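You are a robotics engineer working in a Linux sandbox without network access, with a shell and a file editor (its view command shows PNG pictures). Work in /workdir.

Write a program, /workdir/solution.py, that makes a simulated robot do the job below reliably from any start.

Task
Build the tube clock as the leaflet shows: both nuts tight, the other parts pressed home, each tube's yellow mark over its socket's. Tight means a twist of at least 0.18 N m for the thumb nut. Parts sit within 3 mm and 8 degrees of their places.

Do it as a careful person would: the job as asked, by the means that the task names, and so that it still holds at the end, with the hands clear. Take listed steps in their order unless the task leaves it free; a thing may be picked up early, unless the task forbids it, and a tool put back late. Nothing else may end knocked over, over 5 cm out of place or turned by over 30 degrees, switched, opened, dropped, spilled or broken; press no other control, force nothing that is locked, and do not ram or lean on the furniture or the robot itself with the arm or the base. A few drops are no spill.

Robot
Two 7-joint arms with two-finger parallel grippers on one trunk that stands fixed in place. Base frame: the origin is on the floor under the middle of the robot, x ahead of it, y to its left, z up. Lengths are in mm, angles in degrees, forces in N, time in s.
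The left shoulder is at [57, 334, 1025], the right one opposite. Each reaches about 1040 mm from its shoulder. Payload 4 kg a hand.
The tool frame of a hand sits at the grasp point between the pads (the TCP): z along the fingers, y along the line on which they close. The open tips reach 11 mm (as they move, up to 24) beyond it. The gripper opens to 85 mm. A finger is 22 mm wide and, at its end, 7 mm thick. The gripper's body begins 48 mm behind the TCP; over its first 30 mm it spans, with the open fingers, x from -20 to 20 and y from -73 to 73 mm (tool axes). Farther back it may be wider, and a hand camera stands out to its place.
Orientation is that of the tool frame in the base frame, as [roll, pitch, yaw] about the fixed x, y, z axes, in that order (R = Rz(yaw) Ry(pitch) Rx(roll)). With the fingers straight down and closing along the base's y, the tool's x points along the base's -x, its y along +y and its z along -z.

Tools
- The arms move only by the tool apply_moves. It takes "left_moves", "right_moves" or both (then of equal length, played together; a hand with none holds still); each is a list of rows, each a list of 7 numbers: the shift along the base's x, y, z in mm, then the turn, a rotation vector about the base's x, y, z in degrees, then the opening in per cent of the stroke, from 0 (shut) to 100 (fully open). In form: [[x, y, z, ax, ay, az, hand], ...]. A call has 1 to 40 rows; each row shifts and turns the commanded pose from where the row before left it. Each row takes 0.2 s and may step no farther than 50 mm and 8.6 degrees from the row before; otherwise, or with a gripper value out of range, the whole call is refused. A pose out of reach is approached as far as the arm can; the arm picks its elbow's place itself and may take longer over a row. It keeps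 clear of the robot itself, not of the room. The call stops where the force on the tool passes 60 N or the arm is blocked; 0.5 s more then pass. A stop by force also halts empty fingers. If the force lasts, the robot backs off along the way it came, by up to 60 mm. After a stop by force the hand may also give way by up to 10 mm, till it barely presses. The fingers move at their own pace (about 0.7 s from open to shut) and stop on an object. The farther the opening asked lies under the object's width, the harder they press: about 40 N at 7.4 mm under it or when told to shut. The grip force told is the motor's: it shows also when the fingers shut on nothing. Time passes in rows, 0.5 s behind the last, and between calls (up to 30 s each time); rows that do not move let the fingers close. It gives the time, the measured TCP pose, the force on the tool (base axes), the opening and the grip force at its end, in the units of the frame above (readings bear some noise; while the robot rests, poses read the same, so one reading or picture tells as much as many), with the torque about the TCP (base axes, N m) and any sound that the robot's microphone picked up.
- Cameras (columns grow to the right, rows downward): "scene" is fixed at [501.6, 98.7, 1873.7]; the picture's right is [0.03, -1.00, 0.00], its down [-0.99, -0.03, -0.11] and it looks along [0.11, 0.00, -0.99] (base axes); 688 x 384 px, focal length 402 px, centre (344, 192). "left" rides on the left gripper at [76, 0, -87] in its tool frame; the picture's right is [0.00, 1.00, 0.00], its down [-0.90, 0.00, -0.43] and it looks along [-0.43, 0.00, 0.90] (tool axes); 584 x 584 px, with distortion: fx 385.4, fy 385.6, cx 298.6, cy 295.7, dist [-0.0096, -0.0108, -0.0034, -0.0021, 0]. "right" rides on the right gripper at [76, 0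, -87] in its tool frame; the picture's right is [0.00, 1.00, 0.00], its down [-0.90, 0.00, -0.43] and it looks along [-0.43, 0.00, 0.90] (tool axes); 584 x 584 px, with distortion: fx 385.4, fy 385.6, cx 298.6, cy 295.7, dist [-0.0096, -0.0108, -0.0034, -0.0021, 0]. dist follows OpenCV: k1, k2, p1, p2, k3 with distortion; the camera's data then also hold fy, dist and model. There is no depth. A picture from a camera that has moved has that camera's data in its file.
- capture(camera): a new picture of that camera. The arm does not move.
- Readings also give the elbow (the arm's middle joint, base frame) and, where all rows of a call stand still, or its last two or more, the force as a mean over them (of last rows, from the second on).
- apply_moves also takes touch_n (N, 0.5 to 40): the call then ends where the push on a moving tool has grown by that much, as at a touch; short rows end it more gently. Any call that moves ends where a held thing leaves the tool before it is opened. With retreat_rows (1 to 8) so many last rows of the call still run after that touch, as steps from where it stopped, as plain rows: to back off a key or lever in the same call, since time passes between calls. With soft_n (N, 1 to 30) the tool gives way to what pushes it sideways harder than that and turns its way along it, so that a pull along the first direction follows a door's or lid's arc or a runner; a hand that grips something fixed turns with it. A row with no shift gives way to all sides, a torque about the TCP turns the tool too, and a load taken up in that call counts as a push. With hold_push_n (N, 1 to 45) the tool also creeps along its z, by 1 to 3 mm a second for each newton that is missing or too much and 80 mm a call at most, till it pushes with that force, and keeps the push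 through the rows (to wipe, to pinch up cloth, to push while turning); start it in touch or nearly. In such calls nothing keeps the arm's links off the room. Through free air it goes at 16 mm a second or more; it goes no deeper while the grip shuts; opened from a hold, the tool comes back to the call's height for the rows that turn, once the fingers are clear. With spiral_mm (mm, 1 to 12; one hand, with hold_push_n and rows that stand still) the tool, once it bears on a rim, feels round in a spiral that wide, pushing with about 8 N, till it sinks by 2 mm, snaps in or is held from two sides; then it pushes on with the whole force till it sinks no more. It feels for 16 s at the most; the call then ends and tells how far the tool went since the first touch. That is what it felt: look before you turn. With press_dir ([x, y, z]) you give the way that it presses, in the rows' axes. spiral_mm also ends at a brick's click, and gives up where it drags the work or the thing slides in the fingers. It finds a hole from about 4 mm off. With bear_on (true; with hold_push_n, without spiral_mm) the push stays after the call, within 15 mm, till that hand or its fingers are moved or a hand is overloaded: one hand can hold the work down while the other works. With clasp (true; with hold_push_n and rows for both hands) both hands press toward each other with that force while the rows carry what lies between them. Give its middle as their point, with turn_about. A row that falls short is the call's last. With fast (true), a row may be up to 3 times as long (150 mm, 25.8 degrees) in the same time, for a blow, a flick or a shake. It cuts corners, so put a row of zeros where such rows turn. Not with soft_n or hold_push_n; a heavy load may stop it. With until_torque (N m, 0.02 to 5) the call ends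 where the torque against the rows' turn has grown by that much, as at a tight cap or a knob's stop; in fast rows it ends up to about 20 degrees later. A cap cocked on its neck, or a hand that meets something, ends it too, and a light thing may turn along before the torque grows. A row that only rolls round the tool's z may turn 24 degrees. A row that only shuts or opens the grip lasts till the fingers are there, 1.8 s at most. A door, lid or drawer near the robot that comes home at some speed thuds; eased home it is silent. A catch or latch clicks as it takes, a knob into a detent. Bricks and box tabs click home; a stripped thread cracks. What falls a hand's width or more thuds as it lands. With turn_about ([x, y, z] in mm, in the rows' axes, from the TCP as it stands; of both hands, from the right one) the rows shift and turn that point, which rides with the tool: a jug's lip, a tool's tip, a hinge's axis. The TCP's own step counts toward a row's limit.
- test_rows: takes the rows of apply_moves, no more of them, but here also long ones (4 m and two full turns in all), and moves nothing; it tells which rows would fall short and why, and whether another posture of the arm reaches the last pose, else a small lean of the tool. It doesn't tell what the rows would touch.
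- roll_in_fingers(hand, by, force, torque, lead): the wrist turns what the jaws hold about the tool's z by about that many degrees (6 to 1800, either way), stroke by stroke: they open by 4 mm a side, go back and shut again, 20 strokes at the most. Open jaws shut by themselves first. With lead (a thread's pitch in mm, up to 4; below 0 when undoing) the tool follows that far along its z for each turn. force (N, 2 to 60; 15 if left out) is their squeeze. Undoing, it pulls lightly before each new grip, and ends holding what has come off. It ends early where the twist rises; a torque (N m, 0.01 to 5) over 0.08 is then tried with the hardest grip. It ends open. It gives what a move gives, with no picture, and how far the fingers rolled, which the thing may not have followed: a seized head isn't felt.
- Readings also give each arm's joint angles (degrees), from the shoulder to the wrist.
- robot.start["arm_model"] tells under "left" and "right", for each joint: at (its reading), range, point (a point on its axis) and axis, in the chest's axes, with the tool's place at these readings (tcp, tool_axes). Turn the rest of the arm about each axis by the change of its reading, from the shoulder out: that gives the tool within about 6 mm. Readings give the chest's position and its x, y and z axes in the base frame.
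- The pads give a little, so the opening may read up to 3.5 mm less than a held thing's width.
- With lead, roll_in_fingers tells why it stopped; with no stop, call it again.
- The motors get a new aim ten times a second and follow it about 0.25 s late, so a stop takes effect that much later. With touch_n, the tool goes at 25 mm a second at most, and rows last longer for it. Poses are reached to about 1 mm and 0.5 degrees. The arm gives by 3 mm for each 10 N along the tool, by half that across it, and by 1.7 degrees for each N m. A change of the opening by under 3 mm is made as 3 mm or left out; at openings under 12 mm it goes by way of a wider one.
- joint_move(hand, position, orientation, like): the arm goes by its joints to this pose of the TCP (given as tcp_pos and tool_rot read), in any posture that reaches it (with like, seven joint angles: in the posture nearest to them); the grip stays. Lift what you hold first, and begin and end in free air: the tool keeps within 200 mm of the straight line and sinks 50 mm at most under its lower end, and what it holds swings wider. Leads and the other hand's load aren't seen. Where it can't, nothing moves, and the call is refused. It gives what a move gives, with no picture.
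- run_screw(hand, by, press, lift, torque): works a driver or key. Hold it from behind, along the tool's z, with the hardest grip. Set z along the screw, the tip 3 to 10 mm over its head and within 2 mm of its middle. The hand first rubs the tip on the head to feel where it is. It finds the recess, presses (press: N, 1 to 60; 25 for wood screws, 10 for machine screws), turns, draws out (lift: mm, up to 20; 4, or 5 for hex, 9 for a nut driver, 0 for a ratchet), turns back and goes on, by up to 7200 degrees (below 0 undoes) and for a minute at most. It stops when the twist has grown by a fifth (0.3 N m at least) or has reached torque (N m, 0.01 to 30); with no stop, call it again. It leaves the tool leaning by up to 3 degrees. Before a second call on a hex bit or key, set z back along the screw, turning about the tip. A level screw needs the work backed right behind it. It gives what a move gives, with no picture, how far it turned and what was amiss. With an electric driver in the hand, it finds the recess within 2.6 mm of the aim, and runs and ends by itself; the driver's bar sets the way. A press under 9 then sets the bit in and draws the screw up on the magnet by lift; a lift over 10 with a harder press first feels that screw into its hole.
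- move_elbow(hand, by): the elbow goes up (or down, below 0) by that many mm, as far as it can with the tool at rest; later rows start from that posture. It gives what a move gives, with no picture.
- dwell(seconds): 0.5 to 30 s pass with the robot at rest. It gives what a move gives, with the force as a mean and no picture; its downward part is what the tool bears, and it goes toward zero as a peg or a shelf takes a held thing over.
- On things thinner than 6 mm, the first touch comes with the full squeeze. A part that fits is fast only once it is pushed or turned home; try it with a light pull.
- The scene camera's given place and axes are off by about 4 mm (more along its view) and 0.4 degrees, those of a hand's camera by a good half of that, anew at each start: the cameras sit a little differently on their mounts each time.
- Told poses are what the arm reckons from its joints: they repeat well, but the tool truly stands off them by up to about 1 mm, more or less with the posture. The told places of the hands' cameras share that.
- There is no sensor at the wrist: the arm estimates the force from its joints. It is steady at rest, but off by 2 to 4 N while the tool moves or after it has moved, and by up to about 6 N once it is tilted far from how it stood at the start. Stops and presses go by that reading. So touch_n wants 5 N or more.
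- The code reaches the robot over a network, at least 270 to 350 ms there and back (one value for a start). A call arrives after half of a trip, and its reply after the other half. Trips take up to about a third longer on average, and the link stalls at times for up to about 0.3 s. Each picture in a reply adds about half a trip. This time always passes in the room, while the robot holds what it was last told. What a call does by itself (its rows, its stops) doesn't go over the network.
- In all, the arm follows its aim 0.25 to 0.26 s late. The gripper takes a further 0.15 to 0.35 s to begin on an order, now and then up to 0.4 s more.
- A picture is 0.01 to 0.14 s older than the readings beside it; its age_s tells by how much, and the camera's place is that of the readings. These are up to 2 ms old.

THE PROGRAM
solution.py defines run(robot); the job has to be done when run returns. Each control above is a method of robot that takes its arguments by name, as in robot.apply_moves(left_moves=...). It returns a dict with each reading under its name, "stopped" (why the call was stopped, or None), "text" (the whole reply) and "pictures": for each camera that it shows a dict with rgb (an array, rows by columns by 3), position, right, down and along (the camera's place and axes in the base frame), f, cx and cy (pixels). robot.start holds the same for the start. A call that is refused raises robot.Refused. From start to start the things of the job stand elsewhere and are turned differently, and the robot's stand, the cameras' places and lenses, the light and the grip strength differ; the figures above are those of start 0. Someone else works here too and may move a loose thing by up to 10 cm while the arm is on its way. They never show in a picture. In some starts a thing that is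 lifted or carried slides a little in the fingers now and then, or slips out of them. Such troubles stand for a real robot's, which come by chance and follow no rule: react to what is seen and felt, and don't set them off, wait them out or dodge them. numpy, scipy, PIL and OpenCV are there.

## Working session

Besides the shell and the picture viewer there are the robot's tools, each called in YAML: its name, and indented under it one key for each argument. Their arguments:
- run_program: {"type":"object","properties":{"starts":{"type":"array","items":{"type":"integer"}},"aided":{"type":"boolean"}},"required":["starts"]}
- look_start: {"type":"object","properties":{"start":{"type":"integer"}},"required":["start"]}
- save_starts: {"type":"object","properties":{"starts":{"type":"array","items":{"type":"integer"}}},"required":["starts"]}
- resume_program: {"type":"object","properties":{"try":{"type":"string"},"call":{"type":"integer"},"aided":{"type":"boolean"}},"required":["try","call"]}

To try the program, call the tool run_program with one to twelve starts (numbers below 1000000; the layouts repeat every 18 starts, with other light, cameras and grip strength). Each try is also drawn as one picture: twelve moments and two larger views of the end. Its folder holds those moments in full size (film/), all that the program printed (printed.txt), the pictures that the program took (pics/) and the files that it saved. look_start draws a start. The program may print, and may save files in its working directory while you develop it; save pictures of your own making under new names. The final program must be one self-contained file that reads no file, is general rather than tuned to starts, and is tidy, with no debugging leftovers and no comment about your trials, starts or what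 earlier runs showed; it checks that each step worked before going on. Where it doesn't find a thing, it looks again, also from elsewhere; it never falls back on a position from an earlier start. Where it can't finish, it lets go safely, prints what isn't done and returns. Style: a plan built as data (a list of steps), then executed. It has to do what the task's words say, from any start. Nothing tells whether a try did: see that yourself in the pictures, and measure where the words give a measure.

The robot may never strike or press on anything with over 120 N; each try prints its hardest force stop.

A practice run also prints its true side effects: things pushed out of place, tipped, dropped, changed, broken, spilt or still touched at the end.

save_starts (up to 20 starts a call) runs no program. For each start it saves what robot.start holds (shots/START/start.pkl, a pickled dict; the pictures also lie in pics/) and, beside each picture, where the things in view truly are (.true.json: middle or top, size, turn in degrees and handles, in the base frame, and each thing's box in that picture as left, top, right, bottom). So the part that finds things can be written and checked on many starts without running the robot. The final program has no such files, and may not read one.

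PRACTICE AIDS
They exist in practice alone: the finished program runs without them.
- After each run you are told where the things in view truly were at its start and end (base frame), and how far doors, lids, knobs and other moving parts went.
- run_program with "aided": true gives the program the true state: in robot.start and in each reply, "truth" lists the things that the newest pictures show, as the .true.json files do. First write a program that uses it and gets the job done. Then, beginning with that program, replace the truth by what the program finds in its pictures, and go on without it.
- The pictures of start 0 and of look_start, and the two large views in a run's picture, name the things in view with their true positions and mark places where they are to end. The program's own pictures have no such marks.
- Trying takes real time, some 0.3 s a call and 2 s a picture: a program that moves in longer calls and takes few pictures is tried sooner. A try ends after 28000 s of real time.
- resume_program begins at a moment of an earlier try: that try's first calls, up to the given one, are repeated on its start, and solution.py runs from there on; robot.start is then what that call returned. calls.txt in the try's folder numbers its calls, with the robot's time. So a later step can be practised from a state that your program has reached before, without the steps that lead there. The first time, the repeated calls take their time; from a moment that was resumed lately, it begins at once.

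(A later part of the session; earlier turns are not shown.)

```bash
cd /workdir; cat dev/src/j_job.py
```

```text
# ---------------------------------------------------------------- doing the job

HOVER, PINCH_PRESS, BASE_PLAY, DOWN = 45.0, 2.8, 40.0, [0, 0, -1]
NUT_TORQUE, HEMMED_IN, ATTEMPTS = 0.27, 16.0, 12
SURVEY = {"right": (-60, -220, -380, -530), "left": (70, 230, 390, 550)}


class Job:
    def __init__(self, robot):
        self.world, self.arms, self.fast = World(), [Arm(robot, "left"), Arm(robot, "right")], set()
        for arm, partner in zip(self.arms, self.arms[::-1]):
            arm.partner = partner

    # ------------------------------------------------------------ getting about

    def outline(self, arm):
        """Points on the hand and on what it holds."""
        points = [*hand_points(round(max(arm.opening, arm.width)))]
        if arm.part:
            low, high = arm.part.shape.corners.min(0), arm.part.shape.corners.max(0)
            points.append(put(arm.grasp, skin((low + high) / 2, (high - low) / 2, 15)))
        return np.vstack(points)

    def path(self, arm, goal):
        """Poses up, across and down to the goal, no higher than they must be; and whether they keep off the other hand."""
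        def apart(poses):
            return hands_apart(arm.partner.pose, arm.partner.width, np.array(poses), max(arm.opening, arm.width)).min()
        step, points, least = 28 if arm.part else ROW_MM, self.outline(arm), min(apart([arm.pose, goal]), 30) - 4
        room, poses = self.world.room() if self.world.base else None, None
        for level in np.arange(min(arm.pose[2, 3], goal[2, 3]), 1100, 15).tolist() + [1100]:
            start = arm.within_reach(raised(arm.pose, level))
            across = [arm.within_reach(T) for T in (start, *arm.wound(start, raised(goal, level), step))]
            if level == 1100 or room is None or room.headroom(np.array(across), points, 22).min() > 12:
                up = between(arm.pose, start, 20) if not small(gap(arm.pose, start), 1, 1) else []
                down = between(across[-1], goal, 20) if not small(gap(across[-1], goal), 0.1, 0.1) else []
                poses = up + across[0 if up else 1:] + (across[-1:] + down if down else [])
                if apart(poses) > least:
                    return poses, True
        return poses, False

    def travel(self, arm, goal):
        """Takes the hand to the goal; by way of its berth if its posture doesn't let it go straight."""
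        for again in (False, True):
            arrived = arm.follow(self.path(arm, goal)[0])
            self.check_hold(arm)
            if arrived:
                return
            if again or arm.stopped:
                arm.balked.append(goal)
            if arm.stopped:
                raise Trouble(f"the {arm.name} arm was stopped on its way: {arm.stopped}")
            arm.go(arm.within_reach(raised(arm.pose, SWING_LEVEL)))
            arm.swing(arm.berth)
            if goal is arm.berth:
                return self.check_hold(arm)
        raise Trouble(f"the {arm.name} arm can't get there")

    def park(self, arm):
        if not arm.parked():
            self.travel(arm, arm.berth)
        if np.abs(arm.posture(arm.berth)[0] - arm.joints).max() > 130:
            arm.swing(arm.berth)

    def clear_over(self, arm, T):
        """The pose, raised until the hand is well clear of all things, and within reach."""
        lack = 8 - self.world.room().headroom(T[None], self.outline(arm), 8)[0]
        return arm.within_reach(shift(z=max(lack, 0)) @ T)

    def gripping(self, arm, width):
        return width - 4.5 < arm.width < width + 3

    def lose(self, kind, T, why):
        """Notes that a part has got away near this pose, to be looked for."""
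        self.world.loose.append(Thing(kind, shift(z=MAT_Z - T[2, 3]) @ T, 0.0))
        raise Trouble(why)

    def check_hold(self, arm):
        if arm.part and not self.gripping(arm, arm.held):
            kind, arm.part = arm.part.kind, None
            arm.stay(4)
            self.lose(kind, arm.measured @ arm.grasp, f"the {kind} isn't in the {arm.name} hand as it should be")

    # ------------------------------------------------------------ looking

    def survey(self):
        """Looks over the whole bench with both hands."""
        views, tool = [], downward(0, 10)
        for arm in self.arms[::-1]:
            self.park(arm.partner)
            self.park(arm)
            arm.opening, pictures = 0 if arm.part else STROKE, []
            for x, y in [(580, y) for y in SURVEY[arm.name][::-1]] + [(770, y) for y in SURVEY[arm.name]]:
                self.travel(arm, shift(*(x, y, 1060) - (tool @ MOUNT)[:3, 3]) @ tool)
                pictures.append(arm.picture())
            if arm.mount is MOUNT:
                arm.calibrate(pictures)
            views += [arm.view(picture) for picture in pictures]
        taken = collections.Counter(part.kind for part in (*self.world.seated, *(arm.part for arm in self.arms)) if part)
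        self.world.take_stock(views, {kind: count - taken[kind] for kind, count in COUNTS.items()})

    def seek(self, thing, radius=135):
        """Looks from above for a thing; tells whether it was found within the radius of its last place."""
        place, views = middle(thing.kind, thing.pose), []
        arm = min(self.arms, key=lambda arm: (arm.part is not None, -arm.side * place[1]))
        self.park(arm.partner)
        arm.opening = STROKE
        for aside in (-45, 45):
            tool = downward(0, 20)
            eye = (max(place[0] - 20, 500), place[1] + aside, 1010 + 50 * (thing.kind == "base"))
            self.travel(arm, self.clear_over(arm, shift(*eye - (tool @ MOUNT)[:3, 3]) @ tool))
            views.append(arm.look())
        thing.pose, thing.sureness = self.world.locate(thing, views, radius)
        return thing.sureness > SEEN

    def see_grasp(self, arm, *views):
        """Measures how the part lies between the fingers, from the hand's own picture and maybe one by the other hand."""
        for view in views[1:]:
            view.screens.append((hand_hull(arm.width), views[0].tool))
        T, sureness, arm.part.hints = held_pose(arm.part.kind, views[0].tool @ arm.grasp, views[0].tool, views, arm.part.hints)
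        arm.grasp = inv(views[0].tool) @ T
        return sureness

    def see_base(self, arm, view):
        """Measures where the base stands."""
        base, offsets = self.world.base, lattice(*[np.arange(-6, 6.1, 0.75)] * 2, [0])
        screens = [(arm.part.shape, view.tool @ arm.grasp)] if arm.part else []
        T = shift(*base.pose[:2, 3], MAT_Z) @ turn("z", heading(base.pose))
        T[:3, 3] += offsets[(edge_sweep(base.shape, T, view, offsets) - 0.01 * (offsets ** 2).sum(1)).argmax()]
        T, met = fit_edges(base.shape, T, [view], firmness([3, 3, 0.1, 0.02, 0.02, 1]), (6, 4, 3, 2, 2), 1.0, screens)
        if met < 0.35:
            base.sureness = 0.0
            raise Trouble("the base isn't where it was")
        base.pose = T
        return met

    def post_watch(self, arm, step, T, tools):
        """Brings the other hand to where it sees the step's part at T; tells whether there is such a place."""
        watcher, world = arm.partner, self.world
        watcher.opening = STROKE
        base = world.assembly(step), world.base.pose
        for place in vantages(watcher, step.kind, T, tools, arm.held, base, world.room())[:6]:
            poses, clear = self.path(watcher, place)
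            if clear:
                watcher.follow(poses)
                return small(gap(watcher.measured, place), 30, 10)
        return False

    def views_of_seat(self, arm, step, T, watched):
        """The hand's picture of the step's part at T, and the watching hand's, which is set right by the base's edges."""
        base, views = self.world.base, [arm.look()]
        self.see_base(arm, views[0])
        hand = hand_hull(arm.width), arm.pose
        if watched and not arm.partner.parked():
            view = arm.partner.look()
            seen, met = fit_edges(base.shape, base.pose, [view], firmness([1.5] * 3 + [0.25] * 3), (7, 5, 3, 2, 2), 1.0,
                                  [hand, (SHAPES[step.kind], T)][:1 + bool(arm.part)])
            view.T = base.pose @ inv(seen) @ view.T
            for shape, pose in (hand, (self.world.assembly(step), base.pose)):
                view.screen(shape, pose, middle(step.kind, T))
            views += [view] if met > 0.3 else []
        return views

    # ------------------------------------------------------------ picking up

    def fetch(self, route, things=()):
        """Picks up one of these things, or else any loose part of the route's kind; gives the arm that holds it."""
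        world = self.world
        things = things or world.strays(route.kind) or [thing for thing in world.loose if thing.kind == route.kind]
        ways = [(route.pick(thing.pose, world.room(thing)), thing) for thing in things]
        if not ways:
            raise Trouble(f"no {route.kind} is to be seen")
        pick, thing = min(ways, key=lambda way: min(way[0].cost, 99) + 20 * max(0.8 - way[1].sureness, 0))
        views, thing.sureness = [], 0.0
        for _ in range(7):
            if not pick.arm:
                pick, views = self.free(thing, route), []
            arm, width, last = pick.arm, route.holds.widths[pick.hold], pick
            self.park(arm.partner)
            arm.opening = min(width + 45, STROKE)
            aside = shift(*-40 * pick.tool[:3, 0] * (1, 1, 0) + 50 * UP) if not views else np.eye(4)
            self.travel(arm, self.clear_over(arm, aside @ shift(z=HOVER) @ pick.tool))
            views.append(arm.look())
            thing.pose, thing.sureness = world.locate(thing, views[-3:], 8)
            if thing.sureness < SEEN:
                world.doubt(thing)
                raise Trouble(f"the {route.kind} isn't where it was")
            pick = route.pick(thing.pose, world.room(thing), last.tool)
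            if len(views) > 1 and pick.arm is arm and small(gap(last.tool, pick.tool), 15, 20):
                return self.take(pick, thing, route.holds)
        raise Trouble(f"the {route.kind} can't be made out")

    def free(self, thing, route):
        """Looks closely at a part that seems hemmed in and pushes it into the open if it is; gives the way to pick it."""
        for _ in range(3):
            if not self.seek(thing):
                thing.sureness = 0.0
                raise Trouble(f"the {thing.kind} isn't where it was")
            room = self.world.room(thing)
            pick = route.pick(thing.pose, room)
            if pick.arm:
                return pick
            arm, start, end = shove(route, thing.pose, room, self.world.bench)
            self.park(arm.partner)
            arm.opening = 0
            self.travel(arm, self.clear_over(arm, shift(z=25) @ start))
            self.reach_down(arm, start, thing)
            arm.go(end, 5, touch_n=10)
            thing.pose = shift(*(arm.pose - start)[:2, 3]) @ thing.pose
            arm.go(shift(*4 * unit(start[:3, 3] - end[:3, 3])) @ arm.pose, 4)
            arm.go(self.clear_over(arm, shift(z=HOVER) @ arm.pose), 10)
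        raise Trouble(f"the {thing.kind} can't be freed")

    def reach_down(self, arm, tool, thing):
        """Lowers the fingers gently to the pose. If they meet something, it is noted for the next try."""
        if arm.go(tool, 5, touch_n=8):
            return
        if small(gap(arm.measured, tool), 3, 3):
            arm.go(shift(z=1.2) @ arm.pose, 2)
        elif not arm.go(tool, 3, touch_n=8) and not small(gap(arm.measured, tool), 3, 3):
            tips = Shape([box(8, about(side * (arm.width / 2 + 3.5), 2.5), (-1, 1), "black") for side in (-1, 1)])
            self.world.bumps.append((tips, arm.measured @ shift(z=tip_depth(arm.width))))
            arm.go(shift(z=30) @ arm.pose, 15)
            thing.sureness = 0.0
            raise Trouble(f"something is in the way of the fingers at the {thing.kind}")

    def take(self, pick, thing, holds):
        arm, world, stray = pick.arm, self.world, thing in self.world.strays(thing.kind)
        arm.opening = min(holds.widths[pick.hold] + pick.gape, STROKE)
        arm.go(self.clear_over(arm, shift(z=25) @ pick.tool), 15)
        self.reach_down(arm, pick.tool, thing)
        if holds.flaws[pick.hold] >= SHAKY:
            arm.go(shift(z=-PINCH_PRESS) @ pick.tool, 1)
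        if thing.kind == "nut" and world.on_stud(thing):
            self.unscrew(arm)
        arm.grip(0)
        world.loose.remove(thing)
        if thing.kind == "plate":
            supports = world.bench.footprint([(thing.shape, thing.pose)], 0)
            world.clutter[supports] = np.maximum(world.clutter[supports], thing.pose[2, 3])
        arm.part, arm.held, arm.flaw = thing, holds.widths[pick.hold], holds.flaws[pick.hold]
        deeper = min(gap(arm.measured, pick.tool)[:3] @ pick.tool[:3, 2], 3)
        arm.grasp, start = shift(z=deeper) @ inv(pick.tool) @ thing.pose, arm.pose
        if not self.gripping(arm, arm.held):
            self.let_go(arm, pick.gape)
            world.doubt(thing)
            self.lose(thing.kind, thing.pose, f"the fingers missed the {thing.kind}")
        if not arm.go(arm.within_reach(shift(z=30) @ start), 8, **{"touch_n": 7} if stray else {}) and self.gripping(arm, arm.held):
            arm.go(start, 3)
            self.let_go(arm, pick.gape)
            world.loose.append(thing)
            raise Trouble(f"the {thing.kind} doesn't come away")
        self.check_hold(arm)
        self.see_grasp(arm, arm.look())
        return arm

    def let_go(self, arm, gape):
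        """Opens the fingers a little and lifts them off the part."""
        arm.part = None
        arm.grip(max(arm.held + gape, arm.width + 4))
        arm.go(self.clear_over(arm, shift(z=25) @ arm.pose), 8)

    # ------------------------------------------------------------ changing the hold

    def hand_over(self, giver, route, hold):
        """Passes the part to the other hand, unless it turns out to lie otherwise than thought; gives the arm that has it."""
        taker, part, planned = giver.partner, giver.part, giver.grasp
        tool, width = route.holds.tools[hold], route.holds.widths[hold]
        place = meeting(giver, part.kind, (inv(planned), tool), (giver.held, width), self.world.room())
        self.park(taker)
        self.travel(giver, place @ inv(planned))
        taker.opening = width + 40
        self.travel(taker, place @ tool @ shift(z=-110))
        taker.go(place @ tool @ shift(z=-50), 20)
        views = giver.look(), taker.look()
        self.check_hold(giver)
        self.see_grasp(giver, *views)
        goal = giver.pose @ giver.grasp @ tool
        fits = np.isfinite(route.passing(inv(giver.grasp), giver.held, [hold], 0.0)[0] + taker.strain(goal))
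        if not (fits and small(gap(place @ tool, goal), 25, 30) and in_free_air(self.world.room(), goal, width, 15)):
            taker.go(taker.pose @ shift(z=-60), 20)
            return giver
        taker.opening = width + GAPE
        if taker.go(goal @ shift(z=-30), 10):
< truncated lines 284-298 >
...k(), giver.look())
        giver.go(giver.pose @ shift(z=-30), 15)
        self.park(giver)
        return taker

    def free_spot(self, arm, way, route):
        """Where on the mat the held part can be laid in this attitude, and be taken again by the arm that needs it."""
        world, part = self.world, arm.part
        room, grid = world.room(), world.bench.grid[::12, ::12].reshape(-1, 2)
        free = ndimage.distance_transform_edt(np.abs(room.maps["all"] - MAT_Z) < 2, CELL)[::12, ::12].ravel()
        way = shift(*-middle(part.kind, way)[:2]) @ way
        far = np.linalg.norm(grid - (arm.pose[:2, 3] + (580, arm.side * 150)) / 2, axis=1) / 200 + np.maximum(60 - free, 0) / 8
        if route:
            above = np.array([shift(*place, MAT_Z + 20) @ downward() for place in grid])
            strains = {other: np.minimum(other.strain(above, 2), 6) for other in self.arms}
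            far += strains[arm] + np.min([strains[other] + min(route.upright[other], 20) for other in self.arms], 0)
        spots = best(np.where(free > min(part.shape.radius, 40) + 10, far, np.inf), 30)
        poses = np.array([shift(*grid[k], MAT_Z) @ turn("z", yaw) @ way for k in spots for yaw in ALL_ROUND]).reshape(-1, 4, 4)
        tools = shift(z=2) @ poses @ inv(arm.grasp)
        cost = np.repeat(far[spots], len(ALL_ROUND)) + np.abs(arm.posture(tools)[0][:, 6] - arm.joints[6]) / 900
        cost += reach_cost(arm, room, tools, np.full(len(poses), arm.held), GAPE, 60)
        some = best(cost, 8)
        if not len(some):
            raise Trouble(f"there is no place to lay the {part.kind} down")
        return poses[min(some, key=lambda k: cost[k] + (min(route.pick(poses[k], room).cost, 99) if route else 0))]

    def lay_down(self, arm, way, route=None):
        """Lays the held part on the mat in this attitude, or the plate back on its supports; gives the thing."""
        part = arm.part
        spot = part.pose if part.kind == "plate" else self.free_spot(arm, way, route)
        self.park(arm.partner)
        self.travel(arm, shift(z=15) @ spot @ inv(arm.grasp))
        self.see_grasp(arm, arm.look())
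        arm.go(shift(z=6) @ spot @ inv(arm.grasp), 6, touch_n=8)
        arm.go(shift(z=-4) @ spot @ inv(arm.grasp), 1.5, touch_n=5)
        self.check_hold(arm)
        part.pose = spot
        self.world.loose.append(part)
        self.let_go(arm, RELEASE + 3)
        return part

    # ------------------------------------------------------------ seating

    def height(self, arm, step):
        """How far the held part is above its seat."""
        return (inv(self.world.seat(step)) @ arm.measured @ arm.grasp)[2, 3]

    def enter(self, arm, step, spin):
        """Brings the part by sight into the mouth of its seat; tells whether the other hand is watching."""
        def part(height, twist=0):
            return self.world.seat(step) @ shift(z=step.entry + height) @ spin @ turn("z", twist)

        def tool(height, twist=0):
            return part(height, twist) @ inv(arm.grasp)
        planned, stops = tool(0), [10, 4]
        self.park(arm.partner)
        self.travel(arm, self.clear_over(arm, tool(20)))
        watched = self.post_watch(arm, step, part(6), [tool(6), tool(-step.entry), arm.pose])
        for twist in (0, 6, -6) if step.kind == "tube" else (0, 0, 0):
            for stop in stops + [4, 4]:
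                views = self.views_of_seat(arm, step, arm.pose @ arm.grasp, watched)
                self.check_hold(arm)
                self.see_grasp(arm, *views)
                if not small(gap(planned, tool(0)), 14, 12):
                    raise Trouble(f"the {step.kind} has shifted in the fingers")
                if small(gap(arm.pose, tool(4, twist)), 2, 1.5):
                    break
                arm.go(tool(stop, twist), 6, touch_n=10)
                self.check_hold(arm)
            over, arm.snapped, stops = tool(2, twist), False, [4]
            arm.follow(between(arm.pose, over, 1.5) + between(over, tool(-step.entry - 4, twist), 1), touch_n=7)
            print("touch", gap(self.world.seat(step) @ spin, arm.measured @ arm.grasp).round(1))
            if self.height(arm, step) > step.catch + 2 and not arm.snapped:
                arm.stay(2, hold_push_n=10, press_dir=DOWN, spiral_mm=2)
                print("spiral", gap(self.world.seat(step) @ spin, arm.measured @ arm.grasp).round(1))
            self.check_hold(arm)
            if self.height(arm, step) < step.catch + min((step.entry - step.catch) / 2, 3.5) or arm.snapped:
                return watched
            arm.go(shift(z=step.entry + 14 - self.height(arm, step)) @ arm.pose, 3)
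        raise Trouble(f"the {step.kind} doesn't go in")

    def press(self, arm, step):
        """Pushes the held part until it snaps home; tells whether it did."""
        if not arm.snapped:
            arm.stay(4, hold_push_n=32, press_dir=DOWN)
            print("pushed", self.height(arm, step).round(1))
        return arm.snapped

    def press_on_top(self, arm, step):
        """Pushes a part home on its top with the shut fingers; tells whether it snapped or was down already."""
        world, arm.opening, arm.snapped = self.world, 0, False
        corners = SHAPES[step.kind].corners
        top = put(world.seat(step), (0, 0, corners[:, 2].max() + tip_depth(0)))
        tools = np.array([shift(*top) @ downward(yaw, lean) for yaw in ALL_ROUND for lean in (0, 7, -7, 14, -14)])
        cost = reach_cost(arm, world.room(step=step), tools, np.zeros(len(tools)), 0, 20)
        tool = tools[(cost + np.linalg.norm(tools[:, :3, :3] - arm.pose[:3, :3], axis=(1, 2))).argmin()]
        self.travel(arm, shift(z=step.entry + 6) @ tool)
        felt = not arm.go(shift(z=-4) @ tool, 1, touch_n=7)
        if felt:
            arm.stay(4, hold_push_n=38, press_dir=DOWN)
        down = felt and arm.measured[2, 3] < tool[2, 3] + 0.5
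        arm.go(shift(z=25) @ arm.pose, 8)
        arm.grip(40)
        return arm.snapped or down

    def lay(self, arm, step):
        """Beds the plate on its posts, and draws the base nearer by it if a nut would be out of reach."""
        arm.stay(3, hold_push_n=8, press_dir=DOWN)
        if self.height(arm, step) > 2:
            arm.go(shift(z=step.entry + 10) @ arm.pose, 3)
            raise Trouble("the plate doesn't lie on its posts")
        base = self.world.base
        limit, arm.pose = base.pose[0, 3] - BASE_PLAY, shift(z=-2) @ arm.pose
        for wanted in (12, 17, 17):
            nuts = np.array([self.world.seat(step) @ shift(z=35) @ downward() for step in PLAN if step.fit == "screw"])
            spare = np.max([arm.posture(nuts)[1] for arm in self.arms], 0).min()
            if spare > wanted or base.pose[0, 3] < limit + 4:
                break
            self.park(arm.partner)
            start = arm.measured
            arm.go(shift(-min(24 - spare, base.pose[0, 3] - limit), 0, start[2, 3] - arm.pose[2, 3]) @ arm.pose, 2)
            base.pose[:2, 3] += (arm.measured - start)[:2, 3]
        arm.go(arm.measured, 2)
        return True

    def roll(self, arm, **how):
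        """Turns a nut on its stud for a while, with open fingers set well down round it; gives the degrees turned."""
        if arm.width > NUT_WIDTH + 4:
            level = MAT_Z + PLATE_TOP + 5 + tip_depth(NUT_WIDTH)
            arm.opening = arm.width
            arm.go(shift(z=level - arm.pose[2, 3]) @ arm.pose, 2, touch_n=10)
        turned = arm.command("roll_in_fingers", force=20, **how)["fingers rolled"]
        print("rolled", turned, (arm.pose[2, 3] - tip_depth(NUT_WIDTH) - MAT_Z - PLATE_TOP).round(1))
        return turned

    def unscrew(self, arm):
        """Turns a nut off its stud."""
        self.park(arm.partner)
        arm.command("roll_in_fingers", by=-90, force=45)
        for _ in range(5):
            self.roll(arm, by=-1800, lead=-1.0)
            if arm.stopped:
                return

    def screw(self, arm, step):
        """Runs the nut down its stud, then tightens it; tells whether it got tight, and not before it was down."""
        self.park(arm.partner)
        turned = 0
        for _ in range(7):
            turned += self.roll(arm, by=1800, lead=1.0, torque=NUT_TORQUE)
            if arm.stopped:
                slipped = re.search(r"at about ([\d.]+) N m", arm.stopped)
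                if "torque asked for" in arm.stopped or slipped and float(slipped[1]) > 0.8 * NUT_TORQUE:
                    return turned > 1200
                if not slipped:
                    break
        return False

    def sits(self, arm, step, watched):
        """Whether the pictures show the step's part in its place, and a tube with its mark to the front."""
        world, spin = self.world, self.world.seated[step]
        views = self.views_of_seat(arm, step, world.seat(step) @ spin, watched)
        T, screens = world.seat(step) @ spin, [(world.assembly(step), world.base.pose)]
        seen, _ = fit_edges(SHAPES[step.kind], T, views, firmness([1, 1, 1.5, 1, 1, 1]), (5, 4, 3, 2, 2), 0.7, screens)
        sureness = likeness(step.kind, seen, views, 0.3, screens)
        print("confirm", gap(T, seen).round(1), round(sureness, 2), *([gap(T, spun(seen, views)[0])[5].round(), spun(seen, views)[1].round()] if step.kind == "tube" else []), step in self.fast)
        if step.kind == "tube":
            marked, area, _ = spun(seen, views)
            if area < 6 or not small(gap(T, marked), 3, 30):
                return False
        return sureness > (0.1 if step in self.fast else 0.5 if step.kind == "nut" else 0.25) and small(gap(T, seen), 3, 8)

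    def confirm(self, arm, step, watched=None):
        """Checks that the step's part sits: from where the hands are, then from other sides. If not, it counts as loose."""
        if watched is not None and self.sits(arm, step, watched):
            return
        for arm in (arm, arm.partner):
            self.park(arm.partner)
            if self.post_watch(arm.partner, step, self.world.seat(step), [arm.partner.pose]) and self.sits(arm, step, False):
                return
        self.unseat(step, f"the {step.kind} isn't in its place")

    def unseat(self, step, why):
        T = self.world.seat(step) @ self.world.seated.pop(step)
        self.fast.discard(step)
        self.world.rebuild()
        self.world.loose.append(Thing(step.kind, T, 0.0))
        raise Trouble(why)

    def route(self, step, laid=0, early=False):
        world = self.world
        return Route(self.arms, step.kind, world.seat(step), world.room(*world.strays(step.kind), step=step), laid, early)

    def bring(self, step, early=()):
        """Gets a part of the step's kind into a hold from which it can be seated; gives the arm and the part's turn.
        One of the things to be taken early is only laid down in the open."""
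        laid, route = 0, self.route(step, early=bool(early))
        for _ in range(8):
            arm = next((arm for arm in self.arms if arm.part), None) or self.fetch(route, early)
            move, detail = route.next_move(arm, inv(arm.grasp), arm.held, arm.flaw)
            if move == "seat":
                return arm, detail
            if move == "pass":
                self.hand_over(arm, route, detail)
            else:
                laid += 1
                route = self.route(step, laid)
                self.seek(self.lay_down(arm, detail, route))
                if early:
                    return None
        raise Trouble(f"no hold was found in which to seat the {step.kind}")

    def make_way(self, step):
        """Lays those parts out in the open that the growing clock would hem in."""
        world, last = self.world, {later.kind: later for later in PLAN[PLAN.index(step) + 2:]}
        for arm in (arm for arm in self.arms if arm.part):
            self.bring(last[arm.part.kind], [arm.part])
        for thing in [thing for thing in world.loose if thing.kind in last and world.near_base(thing, 110)]:
            route, before = self.route(last[thing.kind]), PLAN[:PLAN.index(last[thing.kind])]
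            now, then = (route.pick(thing.pose, world.room(thing, after=steps)).cost for steps in ((), before))
            print("way", thing.kind, middle(thing.kind, thing.pose).round(), round(now, 1), round(then, 1))
            if then > now + HEMMED_IN:
                self.bring(last[thing.kind], [thing])

    def install(self, step):
        """Seats a part of the step's kind, makes it fast and checks it."""
        world = self.world
        arm, watched = min(self.arms, key=lambda arm: -arm.side * world.seat(step)[1, 3]), None
        if step not in world.seated:
            arm, spin = self.bring(step)
            watched = self.enter(arm, step, spin)
            if getattr(self, step.fit)(arm, step):
                self.fast.add(step)
            world.seated[step] = spin
            world.rebuild()
            self.let_go(arm, RELEASE)
        self.confirm(arm, step, watched)
        if step not in self.fast:
            self.park(arm.partner)
            if step.fit != "press" or not self.press_on_top(arm, step):
                self.unseat(step, f"the {step.kind} isn't fast")
            self.fast.add(step)
            self.confirm(arm, step)
        self.park(arm.partner)

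    def recover(self, step):
        """Takes the empty hands out of the way and finds again what has got away."""
        for arm in (arm for arm in self.arms if not arm.part):
            arm.go(self.clear_over(arm, shift(z=10) @ arm.pose), 10)
            arm.opening = STROKE
        for arm in sorted(self.arms, key=lambda arm: -tilt(arm.pose)):
            if not arm.part:
                self.park(arm)
        world = self.world
        lost = [thing for thing in (world.base, *world.loose) if not thing.sureness]
        at_hand = [thing.kind for thing in (*world.loose, *(arm.part for arm in self.arms)) if thing]
        if step.kind and step not in world.seated and step.kind not in at_hand or not all(self.seek(thing) for thing in lost):
            self.survey()

    def carry_out(self, step):
        """Does a step of the plan, trying again after each trouble."""
        troubled = False
        for _ in range(ATTEMPTS):
            try:
                if not self.world.base:
                    self.survey()
                elif troubled:
                    self.recover(step)
                return self.install(step) if step.kind else self.make_way(step)
            except Trouble as trouble:
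                print(f"{step.name}: {trouble}")
                troubled = True
        raise Trouble(f"the {step.name} couldn't be fitted")

    def finish(self):
        """Lays down what a hand still holds and takes both hands clear."""
        for arm in 2 * sorted(self.arms, key=lambda arm: arm.part is not None):
            with contextlib.suppress(Trouble):
                if arm.part:
                    self.lay_down(arm, anyhow(arm))
                self.park(arm)
```

```bash
cd /workdir; sed -n 280,302p dev/src/j_job.py; cat dev/src/0_head.py dev/src/h_steps.py dev/src/i_world.py dev/src/f_arm.py
```

```text
            taker.go(taker.pose @ shift(z=-60), 20)
            return giver
        taker.opening = width + GAPE
        if taker.go(goal @ shift(z=-30), 10):
            taker.pose = taker.measured
            taker.go(goal, 5, touch_n=8)
        if small(gap(taker.measured, goal), 3.5, 4):
            taker.grip(0)
        if taker.opening or not self.gripping(taker, width):
            taker.grip(width + GAPE)
            taker.go(taker.pose @ shift(z=-110), 15)
            self.check_hold(giver)
            raise Trouble(f"the hands can't pass the {part.kind}")
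        taker.part, taker.held, taker.flaw, taker.grasp = part, width, route.holds.flaws[hold], inv(tool)
        giver.part = None
        giver.grip(giver.held + GAPE)
        giver.go(giver.pose @ shift(z=-55), 12)
        self.check_hold(taker)
        self.see_grasp(taker, taker.look(), giver.look())
        giver.go(giver.pose @ shift(z=-30), 15)
        self.park(giver)
        return taker

import collections
import contextlib
import copy
import functools
import itertools
import re

import cv2
import numpy as np
from scipy import ndimage
from scipy.spatial import ConvexHull
from scipy.spatial.transform import Rotation

# ---------------------------------------------------------------- the plan

# fit: how the part is fixed; place: where its foot ends, in the base's frame;
# entry: how far above that it meets the base if it is off centre; catch: how far above that if it is not.
Step = collections.namedtuple("Step", "name kind fit place entry catch")
PLAN = [*(Step(f"{kind} module", kind, "press", (MODULES[kind][0], REAR_Y, 32.2), 6.0, 1.8) for kind in MODULES),
        Step("room round the base", None, "make_way", None, 0.0, 0.0),
        Step("cover plate", "plate", "lay", (0.0, REAR_Y, 58.3), 16.7, 0.0),
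        *(Step(f"thumb nut {n}", "nut", "screw", (x, REAR_Y, PLATE_TOP), 12.7, 6.0) for n, x in enumerate(POST_XS, 1)),
        *(Step(f"knob {n}", "knob", "press", (x, REAR_Y, 64.2), 10.7, 2.5) for n, x in enumerate(SHAFT_XS, 1)),
        *(Step(f"lamp {n}", "lamp", "press", (x, SOCKET_Y, 32.2), 8.0, 2.0) for n, x in enumerate(LAMP_XS, 1)),
        *(Step(f"tube {n}", "tube", "press", (x, SOCKET_Y, 32.2), 8.0, 2.0) for n, x in enumerate(TUBE_XS, 1))]

# ---------------------------------------------------------------- what is known of the bench

SEEN, CLEAR = 0.5, 0.68


class Thing:
    def __init__(self, kind, pose, sureness=1.0):
        self.kind, self.pose, self.sureness, self.clearest, self.hints = kind, pose, sureness, sureness, 0.0

    @property
    def shape(self):
        return SHAPES[self.kind]


class World:
    """Where the base, the seated parts and the loose things are."""

    def __init__(self):
        self.bench, self.base, self.clutter, self.posts = None, None, None, None
        self.loose, self.seated, self.bumps = [], {}, []
        self.rebuild()

    def assembly(self, but=None):
        """The shape of the base with the parts that sit in it, leaving out that of one step."""
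        return Shape(BASE.solids + [solid.moved(shift(*step.place) @ spin, step.fit == "press")
                                    for step, spin in self.seated.items() if step != but for solid in SHAPES[step.kind].solids])

    def rebuild(self):
        SHAPES["base"] = self.assembly()
        LOOKS["base"] = Looks(SHAPES["base"])

    def things(self, *but):
        return [(thing.shape, thing.pose) for thing in (self.base, *self.loose) if thing not in but]

    def seat(self, step):
        return self.base.pose @ shift(*step.place)

    def near_base(self, thing, margin):
        return (np.abs(put(inv(self.base.pose), middle(thing.kind, thing.pose))[:2]) - BASE_HALF < margin).all()

    def strays(self, kind):
        """The loose things of this kind that lie on the base."""
        return [thing for thing in self.loose if thing.kind == kind and self.near_base(thing, 0)]

    def on_stud(self, thing):
        places = [self.seat(step)[:3, 3] for step in PLAN if step.fit == "screw"]
        return any(np.linalg.norm((thing.pose[:3, 3] - place) / (4, 4, 14)) < 1 for place in places)

    def room(self, *but, step=None, after=()):
        """The free space, leaving out some loose things and what a step's part is to cover; now or after some steps."""
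        coming = [(SHAPES[other.kind], self.seat(other)) for other in after if other.kind]
        known = self.bench.with_things(self.bench.ground, self.things(*but) + self.bumps + coming)
        if step:
            seat = self.seat(step)
            known = np.minimum(known, np.where(self.bench.footprint([(SHAPES[step.kind], seat)], 0), seat[2, 3], np.inf))
        return Room(known, self.clutter, self.posts)

    def rest(self, kind):
        """The heights that a thing of this kind may lie on."""
        if kind in ("base", "rack", "plate"):
            return self.bench.ground + (PLATE_SUPPORT if kind == "plate" else 0)
        under = [(thing.shape, shift(z=-RACK_HOLES * (kind == "lamp" and thing.kind == "rack")) @ thing.pose)
                 for thing in (self.base, *self.loose) if thing.kind in ("base", "plate", "rack")]
        return ndimage.grey_opening(self.bench.with_things(self.bench.ground, under), 8)

    def rested(self, kind, T, views):
        """The pose drawn onto the ground, if the thing lies flat on level ground."""
        shape = SHAPES[kind]
        under = self.rest(kind)[self.bench.cells(put(T, shape.centre + 0.7 * (shape.hull - shape.centre)))]
        axis = T[:3, 2] * (1, 1, 0) if kind == "tube" else UP * np.sign(T[2, 2])
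        slant = 20 if kind in ROUND else -1 if kind in MODULES and T[2, 2] < 0 else 7
        if np.ptp(under) > 1 or angle(T[:3, 2], axis) > slant or abs(put(T, shape.hull)[:, 2].min() - under[0]) > 4:
            return T
        level = turn(np.cross(T[:3, 2], axis), angle(T[:3, 2], axis))
        flat = shift(*middle(kind, T)) @ level @ shift(*-middle(kind, T)) @ T
        flat[2, 3] += under[0] - put(flat, shape.corners)[:, 2].min()
        spin = np.outer(*[np.r_[0, 0, 0, flat[:3, 2]]] * 2)
        prior = np.linalg.inv(np.diag([9, 9, 0.1, 0.1, 0.1, 16]) + 25 * spin)
        return fit_edges(shape, flat, views, prior, (5, 4, 3, 2, 2), 1.0)[0]

    def take_stock(self, views, wanted):
        """Finds the base and so many loose things of each kind in pictures of the whole bench."""
        bench = self.bench = self.bench or Bench(views)
        near, self.loose = bench.footprint([(Shape([bench.mat]), np.eye(4))], 130) & bench.on_table, []
        for kind, count in wanted.items():
            occupied, bulky = bench.occupied(views), SHAPES[kind].radius > 50
            where = near & ndimage.binary_dilation(occupied, iterations=3)
            if not bulky:
                deep = ndimage.distance_transform_edt(ndimage.binary_closing(occupied), CELL) > 21
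                where = near & (ndimage.distance_transform_edt(~deep, CELL) > 10)
            leads = bench.search(kind, views, where, self.rest(kind), count)[:count] if count else []
            if kind == "base" and not (leads and leads[0][1] > 0.5):
                raise Trouble("the clock's base isn't in view")
            found = [Thing(kind, T, sureness) for T, sureness in leads if sureness > SEEN - 0.08]
            if kind == "base":
                self.base = found[0]
            else:
                self.loose += found
            for thing in found:
                thing.pose = self.facing(kind, thing.pose)
                explain(views, thing.shape, thing.pose)
                if kind in ("base", "plate") or kind == "knob" and thing.sureness > 0.7:
                    near &= ~bench.footprint([(thing.shape, thing.pose)], 2)
        self.clutter, self.posts = bench.clutter(views, self.things())

    def locate(self, thing, views, radius):
        """Looks for a loose thing within the radius of where it was; tells how sure the find is."""
        kind, views = thing.kind, [copy.copy(view) for view in views]
        for view in views:
            view.bins = view.bins.copy()
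        for shape, T in self.things(thing):
            explain(views, shape, T)
        T = settle(kind, thing.pose, views, 2.5, 8)
        fits = [(T, merit(kind, T, views) - self.bench.oddness(kind, T, self.rest(kind)) + 0.03)]
        where = self.bench.around(middle(kind, thing.pose), radius)
        fits += self.bench.candidates(kind, views, where, self.rest(kind), 1 if radius < 20 else 10)
        others = [middle(kind, other.pose) for other in self.loose if other.kind == kind and other is not thing]
        fits = [fit for fit in fits if all(np.linalg.norm(middle(kind, fit[0]) - p) > 14 for p in others)] or fits
        T = self.rested(kind, max(fits, key=lambda fit: fit[1])[0], views)
        if kind == "tube":
            T, _, thing.hints = spun(T, views)
        sureness = merit(kind, T, views[-1:])
        thing.clearest = max(sureness, thing.clearest * (radius < 20))
        return self.facing(kind, T), sureness

    def doubt(self, thing):
        """Notes that a thing is to be looked for; and, if it never showed clearly, that its place may mislead."""
        if thing.clearest < CLEAR:
            self.bench.misled.append((thing.kind, middle(thing.kind, thing.pose)))
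        thing.sureness = 0.0

    def facing(self, kind, T):
        """The pose; for the plate, whose ends are alike, the one that is nearer to its pose in the clock."""
        return T @ turn("z", 180 * (kind == "plate" and T[:3, 0] @ self.base.pose[:3, 0] < 0))

# ---------------------------------------------------------------- the arms

UPPER_ARM, FOREARM, WRIST_TO_TCP = 420.8, 314.3, 309.5
SWIVEL, SWIVEL_RANGE, EASY_JOINTS = np.radians(35), np.radians((-35, 70)), np.array([180, 180, 180, 180, 120, 180, 180])
ROW_MM, ROW_DEGREES, ROWS_A_CALL, SWING_LEVEL = 45.0, 8.0, 40, 1000.0


class Trouble(Exception):
    """A step didn't go as it should."""


def signed_angle(a, b, axis):
    return np.degrees(np.arctan2((np.cross(a, b) * axis).sum(-1), (a * b).sum(-1)))


def between(A, B, step=ROW_MM, winding=0):
    """Poses from A (left out) to B: the tool's z swings the short way, and its roll makes so many more turns."""
    axis = np.cross(A[:3, 2], B[:3, 2])
    axis = axis if np.linalg.norm(axis) > 1e-6 else A[:3, 0]
    swing = angle(A[:3, 2], B[:3, 2])
    roll = signed_angle((turn(axis, swing) @ A)[:3, 0], B[:3, 0], B[:3, 2]) + 360 * winding
    way = B[:3, 3] - A[:3, 3]
    n = int(np.ceil(max(1, np.linalg.norm(way) / step, np.hypot(swing, roll) / ROW_DEGREES)))
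    return [frame((turn(axis, s * swing) @ A @ turn("z", s * roll))[:3, :3], A[:3, 3] + s * way)
            for s in np.arange(1, n + 1) / n]


class Arm:
    """One arm with its gripper and camera. Its poses are in the frame that both arms share."""

    def __init__(self, robot, name):
        self.robot, self.name, self.side = robot, name, 1 if name == "left" else -1
        self.model = {key: np.array(value) for key, value in robot.start["arm_model"][name].items()}
        self.chest = np.array(robot.start["chest position"])
        self.shoulder = self.chest + self.model["point"][0] * (1, 1, 0)
        self.limits = np.clip(self.model["range"].T, -EASY_JOINTS, EASY_JOINTS).T
        self.berth = shift(420, self.side * 480, 1060) @ downward()
        self.mount, self.cast, self.opening, self.partner, self.balked = MOUNT, np.ones(3), STROKE, None, []
        self.part, self.grasp, self.held, self.flaw, self.snapped = None, None, 0.0, 0.0, False
        self.read(robot.start)
        self.pose = self.measured

    def read(self, reply):
        def value(key):
            return np.array(reply[f"{self.name}_{key}"], float)
        self.measured = frame(Rotation.from_euler("xyz", value("tool_rot"), degrees=True).as_matrix(), value("tcp_pos"))
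        self.width, self.joints = float(value("width")), value("joint angles")
        self.stopped, self.text = reply["stopped"], reply["text"]
        self.snapped |= any("snap" in line for line in self.text.splitlines() if line.startswith("heard"))

    def call(self, control, **arguments):
        try:
            reply = getattr(self.robot, control)(**arguments)
        except self.robot.Refused as refusal:
            raise Trouble(f"the {self.name} arm refused a move: {refusal}") from refusal
        self.read(reply)
        self.partner.read(reply)
        return reply

    def parked(self):
        return small(gap(self.pose, self.berth), 20, 20)

    def pose_at(self, joints):
        """The tool's pose at these joint angles."""
        T = shift(*self.chest)
        for point, axis, by in zip(self.model["point"], self.model["axis"], joints - self.model["at"]):
            T = T @ shift(*point) @ turn(axis, by) @ shift(*-point)
        return T @ frame(self.model["tool_axes"].T, self.model["tcp"])

    def skeleton(self, poses, straightest=False):
        """The elbow's and the wrist's places, with the elbow as it usually is or where it leaves the wrist least bent."""
        wrist = poses[..., :3, 3] - WRIST_TO_TCP * poses[..., :3, 2]
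        span = np.linalg.norm(wrist - self.shoulder, axis=-1, keepdims=True)
        ahead = (wrist - self.shoulder) / span
        foot = (UPPER_ARM ** 2 - FOREARM ** 2 + span ** 2) / (2 * span)
        up = unit(UP - ahead[..., 2:] * ahead)
        out, swivel = self.side * np.cross(up, ahead), SWIVEL
        if straightest:
            swivel = np.clip(np.arctan2(*(-(poses[..., :3, 2] * way).sum(-1, keepdims=True) for way in (out, up))), *SWIVEL_RANGE)
        radius = np.sqrt(np.maximum(UPPER_ARM ** 2 - foot ** 2, 1))
        return self.shoulder + foot * ahead + radius * (np.cos(swivel) * up + np.sin(swivel) * out), wrist

    def posture(self, poses):
        """The joint angles for these poses, and the reach (mm) that is left."""
        elbow, wrist = self.skeleton(poses)
        links = [UP, unit(elbow - self.shoulder), unit(wrist - elbow), poses[..., :3, 2]]
        hinges = [np.array([0, 1.0, 0])] + [unit(np.cross(a, b)) for a, b in zip(links, links[1:])]
        hinges.append(-poses[..., :3, 1])
        joints = []
        for k, link in enumerate(links):
            joints.append(signed_angle(hinges[k], hinges[k + 1], link) * (self.side if k else -self.side))
            if k < 3:
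                joints.append(signed_angle(link, links[k + 1], hinges[k + 1]))
        return np.stack(joints, -1), UPPER_ARM + FOREARM - np.linalg.norm(wrist - self.shoulder, axis=-1)

    def strain(self, poses, caution=1):
        """How awkward these poses are for the arm: 0 at ease, inf if out of reach."""
        (joints, spare), (elbow, wrist) = self.posture(poses), self.skeleton(poses, True)
        bend = np.degrees(np.arccos(np.clip((unit(wrist - elbow) * poses[..., :3, 2]).sum(-1), -1, 1)))
        room = np.minimum(joints - self.limits[:, 0], self.limits[:, 1] - joints)
        least = np.minimum(np.minimum(room[..., :6].min(-1), bend - 8), spare)
        strain = np.maximum(1 - least / (30 * caution), 0) + 2 * np.maximum(1 - room[..., 6] / (30 * caution), 0)
        for T in self.balked:
            strain += 4 * (np.linalg.norm((poses - T) / (0.45, 0.45, 0.45, 250), axis=(-2, -1)) < 1)
        return np.where(least < 4, np.inf, strain + 2 * np.maximum(7 - least, 0))

    def within_reach(self, T):
        """The pose, tilted if it bends the wrist too far, and drawn towards the shoulder if it lies too far out."""
        for _ in range(12):
            elbow, wrist = self.skeleton(T)
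            if angle(wrist - elbow, T[:3, 2]) < self.limits[5, 1] - 9:
                break
            T = nudged(T, np.r_[0, 0, 0, 2 * unit(np.cross(T[:3, 2], wrist - elbow))])
        way = self.shoulder - put(T, (0, 0, -WRIST_TO_TCP))
        return shift(*unit(way) * max(np.linalg.norm(way) + 7 - UPPER_ARM - FOREARM, 0)) @ T

    def wound(self, A, B, step=ROW_MM):
        """The poses from A to B, rolling the way that keeps the last joint off its stops."""
        def worst(poses):
            rolls = np.unwrap(self.posture(np.array([A, *poses]))[0][:, 6], period=360)
            return np.abs(rolls - 360 * np.round((rolls[0] - self.joints[6]) / 360))[-1]
        return min((between(A, B, step, winding) for winding in (0, -1, 1)), key=worst)

    def rows(self, poses):
        return [[*map(float, gap(A, B)), self.opening / STROKE * 100] for A, B in zip([self.pose, *poses], poses)]

    def follow(self, poses, **options):
        """Moves through the poses; tells whether the tool got to the last one."""
        for first in range(0, len(poses), ROWS_A_CALL):
            some = poses[first:first + ROWS_A_CALL]
            self.call("apply_moves", **{self.name + "_moves": self.rows(some)}, **options)
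            arrived = not self.stopped and "out of reach" not in self.text and small(gap(self.measured, some[-1]), 15, 10)
            self.pose = some[-1] if arrived else self.measured
            if not arrived:
                return False
        return True

    def go(self, goal, step=ROW_MM, **options):
        return self.follow(between(self.pose, goal, step), **options)

    def stay(self, rows=1, **options):
        self.follow([self.pose] * rows, **options)
        if options:
            self.pose = self.measured

    def grip(self, opening):
        self.opening = float(np.clip(opening, 0, STROKE))
        self.stay()

    def command(self, control, **arguments):
        reply = self.call(control, hand=self.name, **arguments)
        self.pose = self.measured
        return reply

    def swing(self, goal):
        """Goes by the joints to the goal, in the arm's usual posture; in stages if it can't be done at once."""
        def move(T, like):
            self.command("joint_move", position=T[:3, 3].tolist(), like=like.tolist(),
                         orientation=Rotation.from_matrix(T[:3, :3]).as_euler("xyz", degrees=True).tolist())
        usual = self.posture(goal)[0]
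        try:
            move(goal, usual)
        except Trouble:
            for joints in np.linspace(self.joints, usual, 9)[1:-1]:
                with contextlib.suppress(Trouble):
                    move(self.within_reach(raised(self.pose_at(joints), SWING_LEVEL)), joints)
            move(goal, usual)

    def picture(self):
        return self.robot.capture(camera=self.name)["pictures"][self.name]

    def calibrate(self, pictures):
        """Finds the camera's seat on the hand and its colour cast from pictures of the bench."""
        self.mount = find_mount(pictures, self.width)
        slacks = (0.7, 0.17, 0.2), (0.5, 0.1, 0.12), (0.35, 0.08, 0.1)
        self.cast = np.median([colour_gain(self.view(picture).bench, np.ones(3), slacks) for picture in pictures], 0)

    def view(self, picture):
        view = View(picture)
        view.tool = view.told @ inv(MOUNT)
        view.T = view.tool @ self.mount
        view.free = ~view.covered(hand_shape(self.width), view.tool)
        floor = view.on_level(lattice(*[np.arange(4, n, 8) for n in view.size[::-1]])[:, ::-1], MAT_Z)
        bench = view.free[4::8, 4::8].ravel() & (np.abs(floor[:, :2] - (750, 0)) < (280, 650)).all(1)
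        view.bench = view.smooth[4::8, 4::8].reshape(-1, 3)[bench]
        view.colours = colour_bins(view.smooth * colour_gain(view.bench, self.cast))
        view.colours[[0, -1]] = view.colours[:, [0, -1]] = -1
        view.bins = np.where(view.free, view.colours, -1)
        return view

    def look(self):
        view = self.view(self.picture())
        self.pose = view.tool
        return view
```

```bash
cd /workdir; cat dev/t_nutrank.py; time python3 dev/t_nutrank.py 030_start44 030_start46 2>&1 | tail -30
```

```text
exec(open('/workdir/dev/lib.py').read())
def survey_views(R):
    if R.startswith('01'):
        arms,S,C,truth=survey_run(int(R.split('start')[1])); vs=[]
        for a,p in S: a.width=85.1; vs.append(a.view(p['pic']))
        return vs,truth
    k=min(int(f[-6:-3]) for f in glob.glob('/workdir/runs/'+R+'/s[0-9]*.pk'))
    ns=[n for n in sorted(int(f[-7:-4]) for f in glob.glob('/workdir/runs/'+R+'/c[0-9]*.pkl')) if n<=k]
    V=run_views(R+'/',ns); truth={}
    for v in V.values():
        for t in v.truth: truth[t['name'],round(t['centre'][0]/6),round(t['centre'][1]/6)]=t
    return list(V.values()),list(truth.values())
if __name__=='__main__':
  for R in sys.argv[1:]:
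    views,truth=survey_views(R); w=World(); f=Bench.candidates; log={}
    def cand(s,kind,*a):
        t0=time.time(); r=f(s,kind,*a); log[kind]=r,time.time()-t0; return r
    Bench.candidates=cand; w.take_stock(views,COUNTS); Bench.candidates=f
    for kind in('tube','nut'):
        ts=[t for t in truth if kind in t['name']]; s=''; seen=[]
        for T,m in log[kind][0]:
            c=middle(kind,T); t=min(ts,key=lambda t:np.linalg.norm(t['centre']-c)); e=np.linalg.norm(t['centre']-c)
            if e<16 and t in seen: continue
            if e<16: seen.append(t); s+=' %.2f'%m+('(e%.0f t%.0f/%d)'%(e,angle(T[:3,2],UP),t['tilt']) if e>3.5 or abs(t['tilt']-angle(T[:3,2],UP))>8 else '')
            elif s.count('P')<2: s+=' P%.2f'%m
        print(R,kind,s,'%.0fs'%log[kind][1],'MISSING' if len(seen)<COUNTS[kind] else '',flush=True)
030_start44 tube  1.28 1.19 1.14 1.07 1.03 1.03 P0.52 P0.43 14s 
030_start44 nut  1.19 0.76 P0.46 P0.43 19s 
030_start46 tube  1.12 1.10 1.04 1.04 0.99 0.92 P0.48 P0.37 13s 
030_start46 nut  1.04 0.45(e2 t39/54) P0.43 P0.39 18s 
real	1m56.703s
user	1m57.807s
sys	0m0.390s
```

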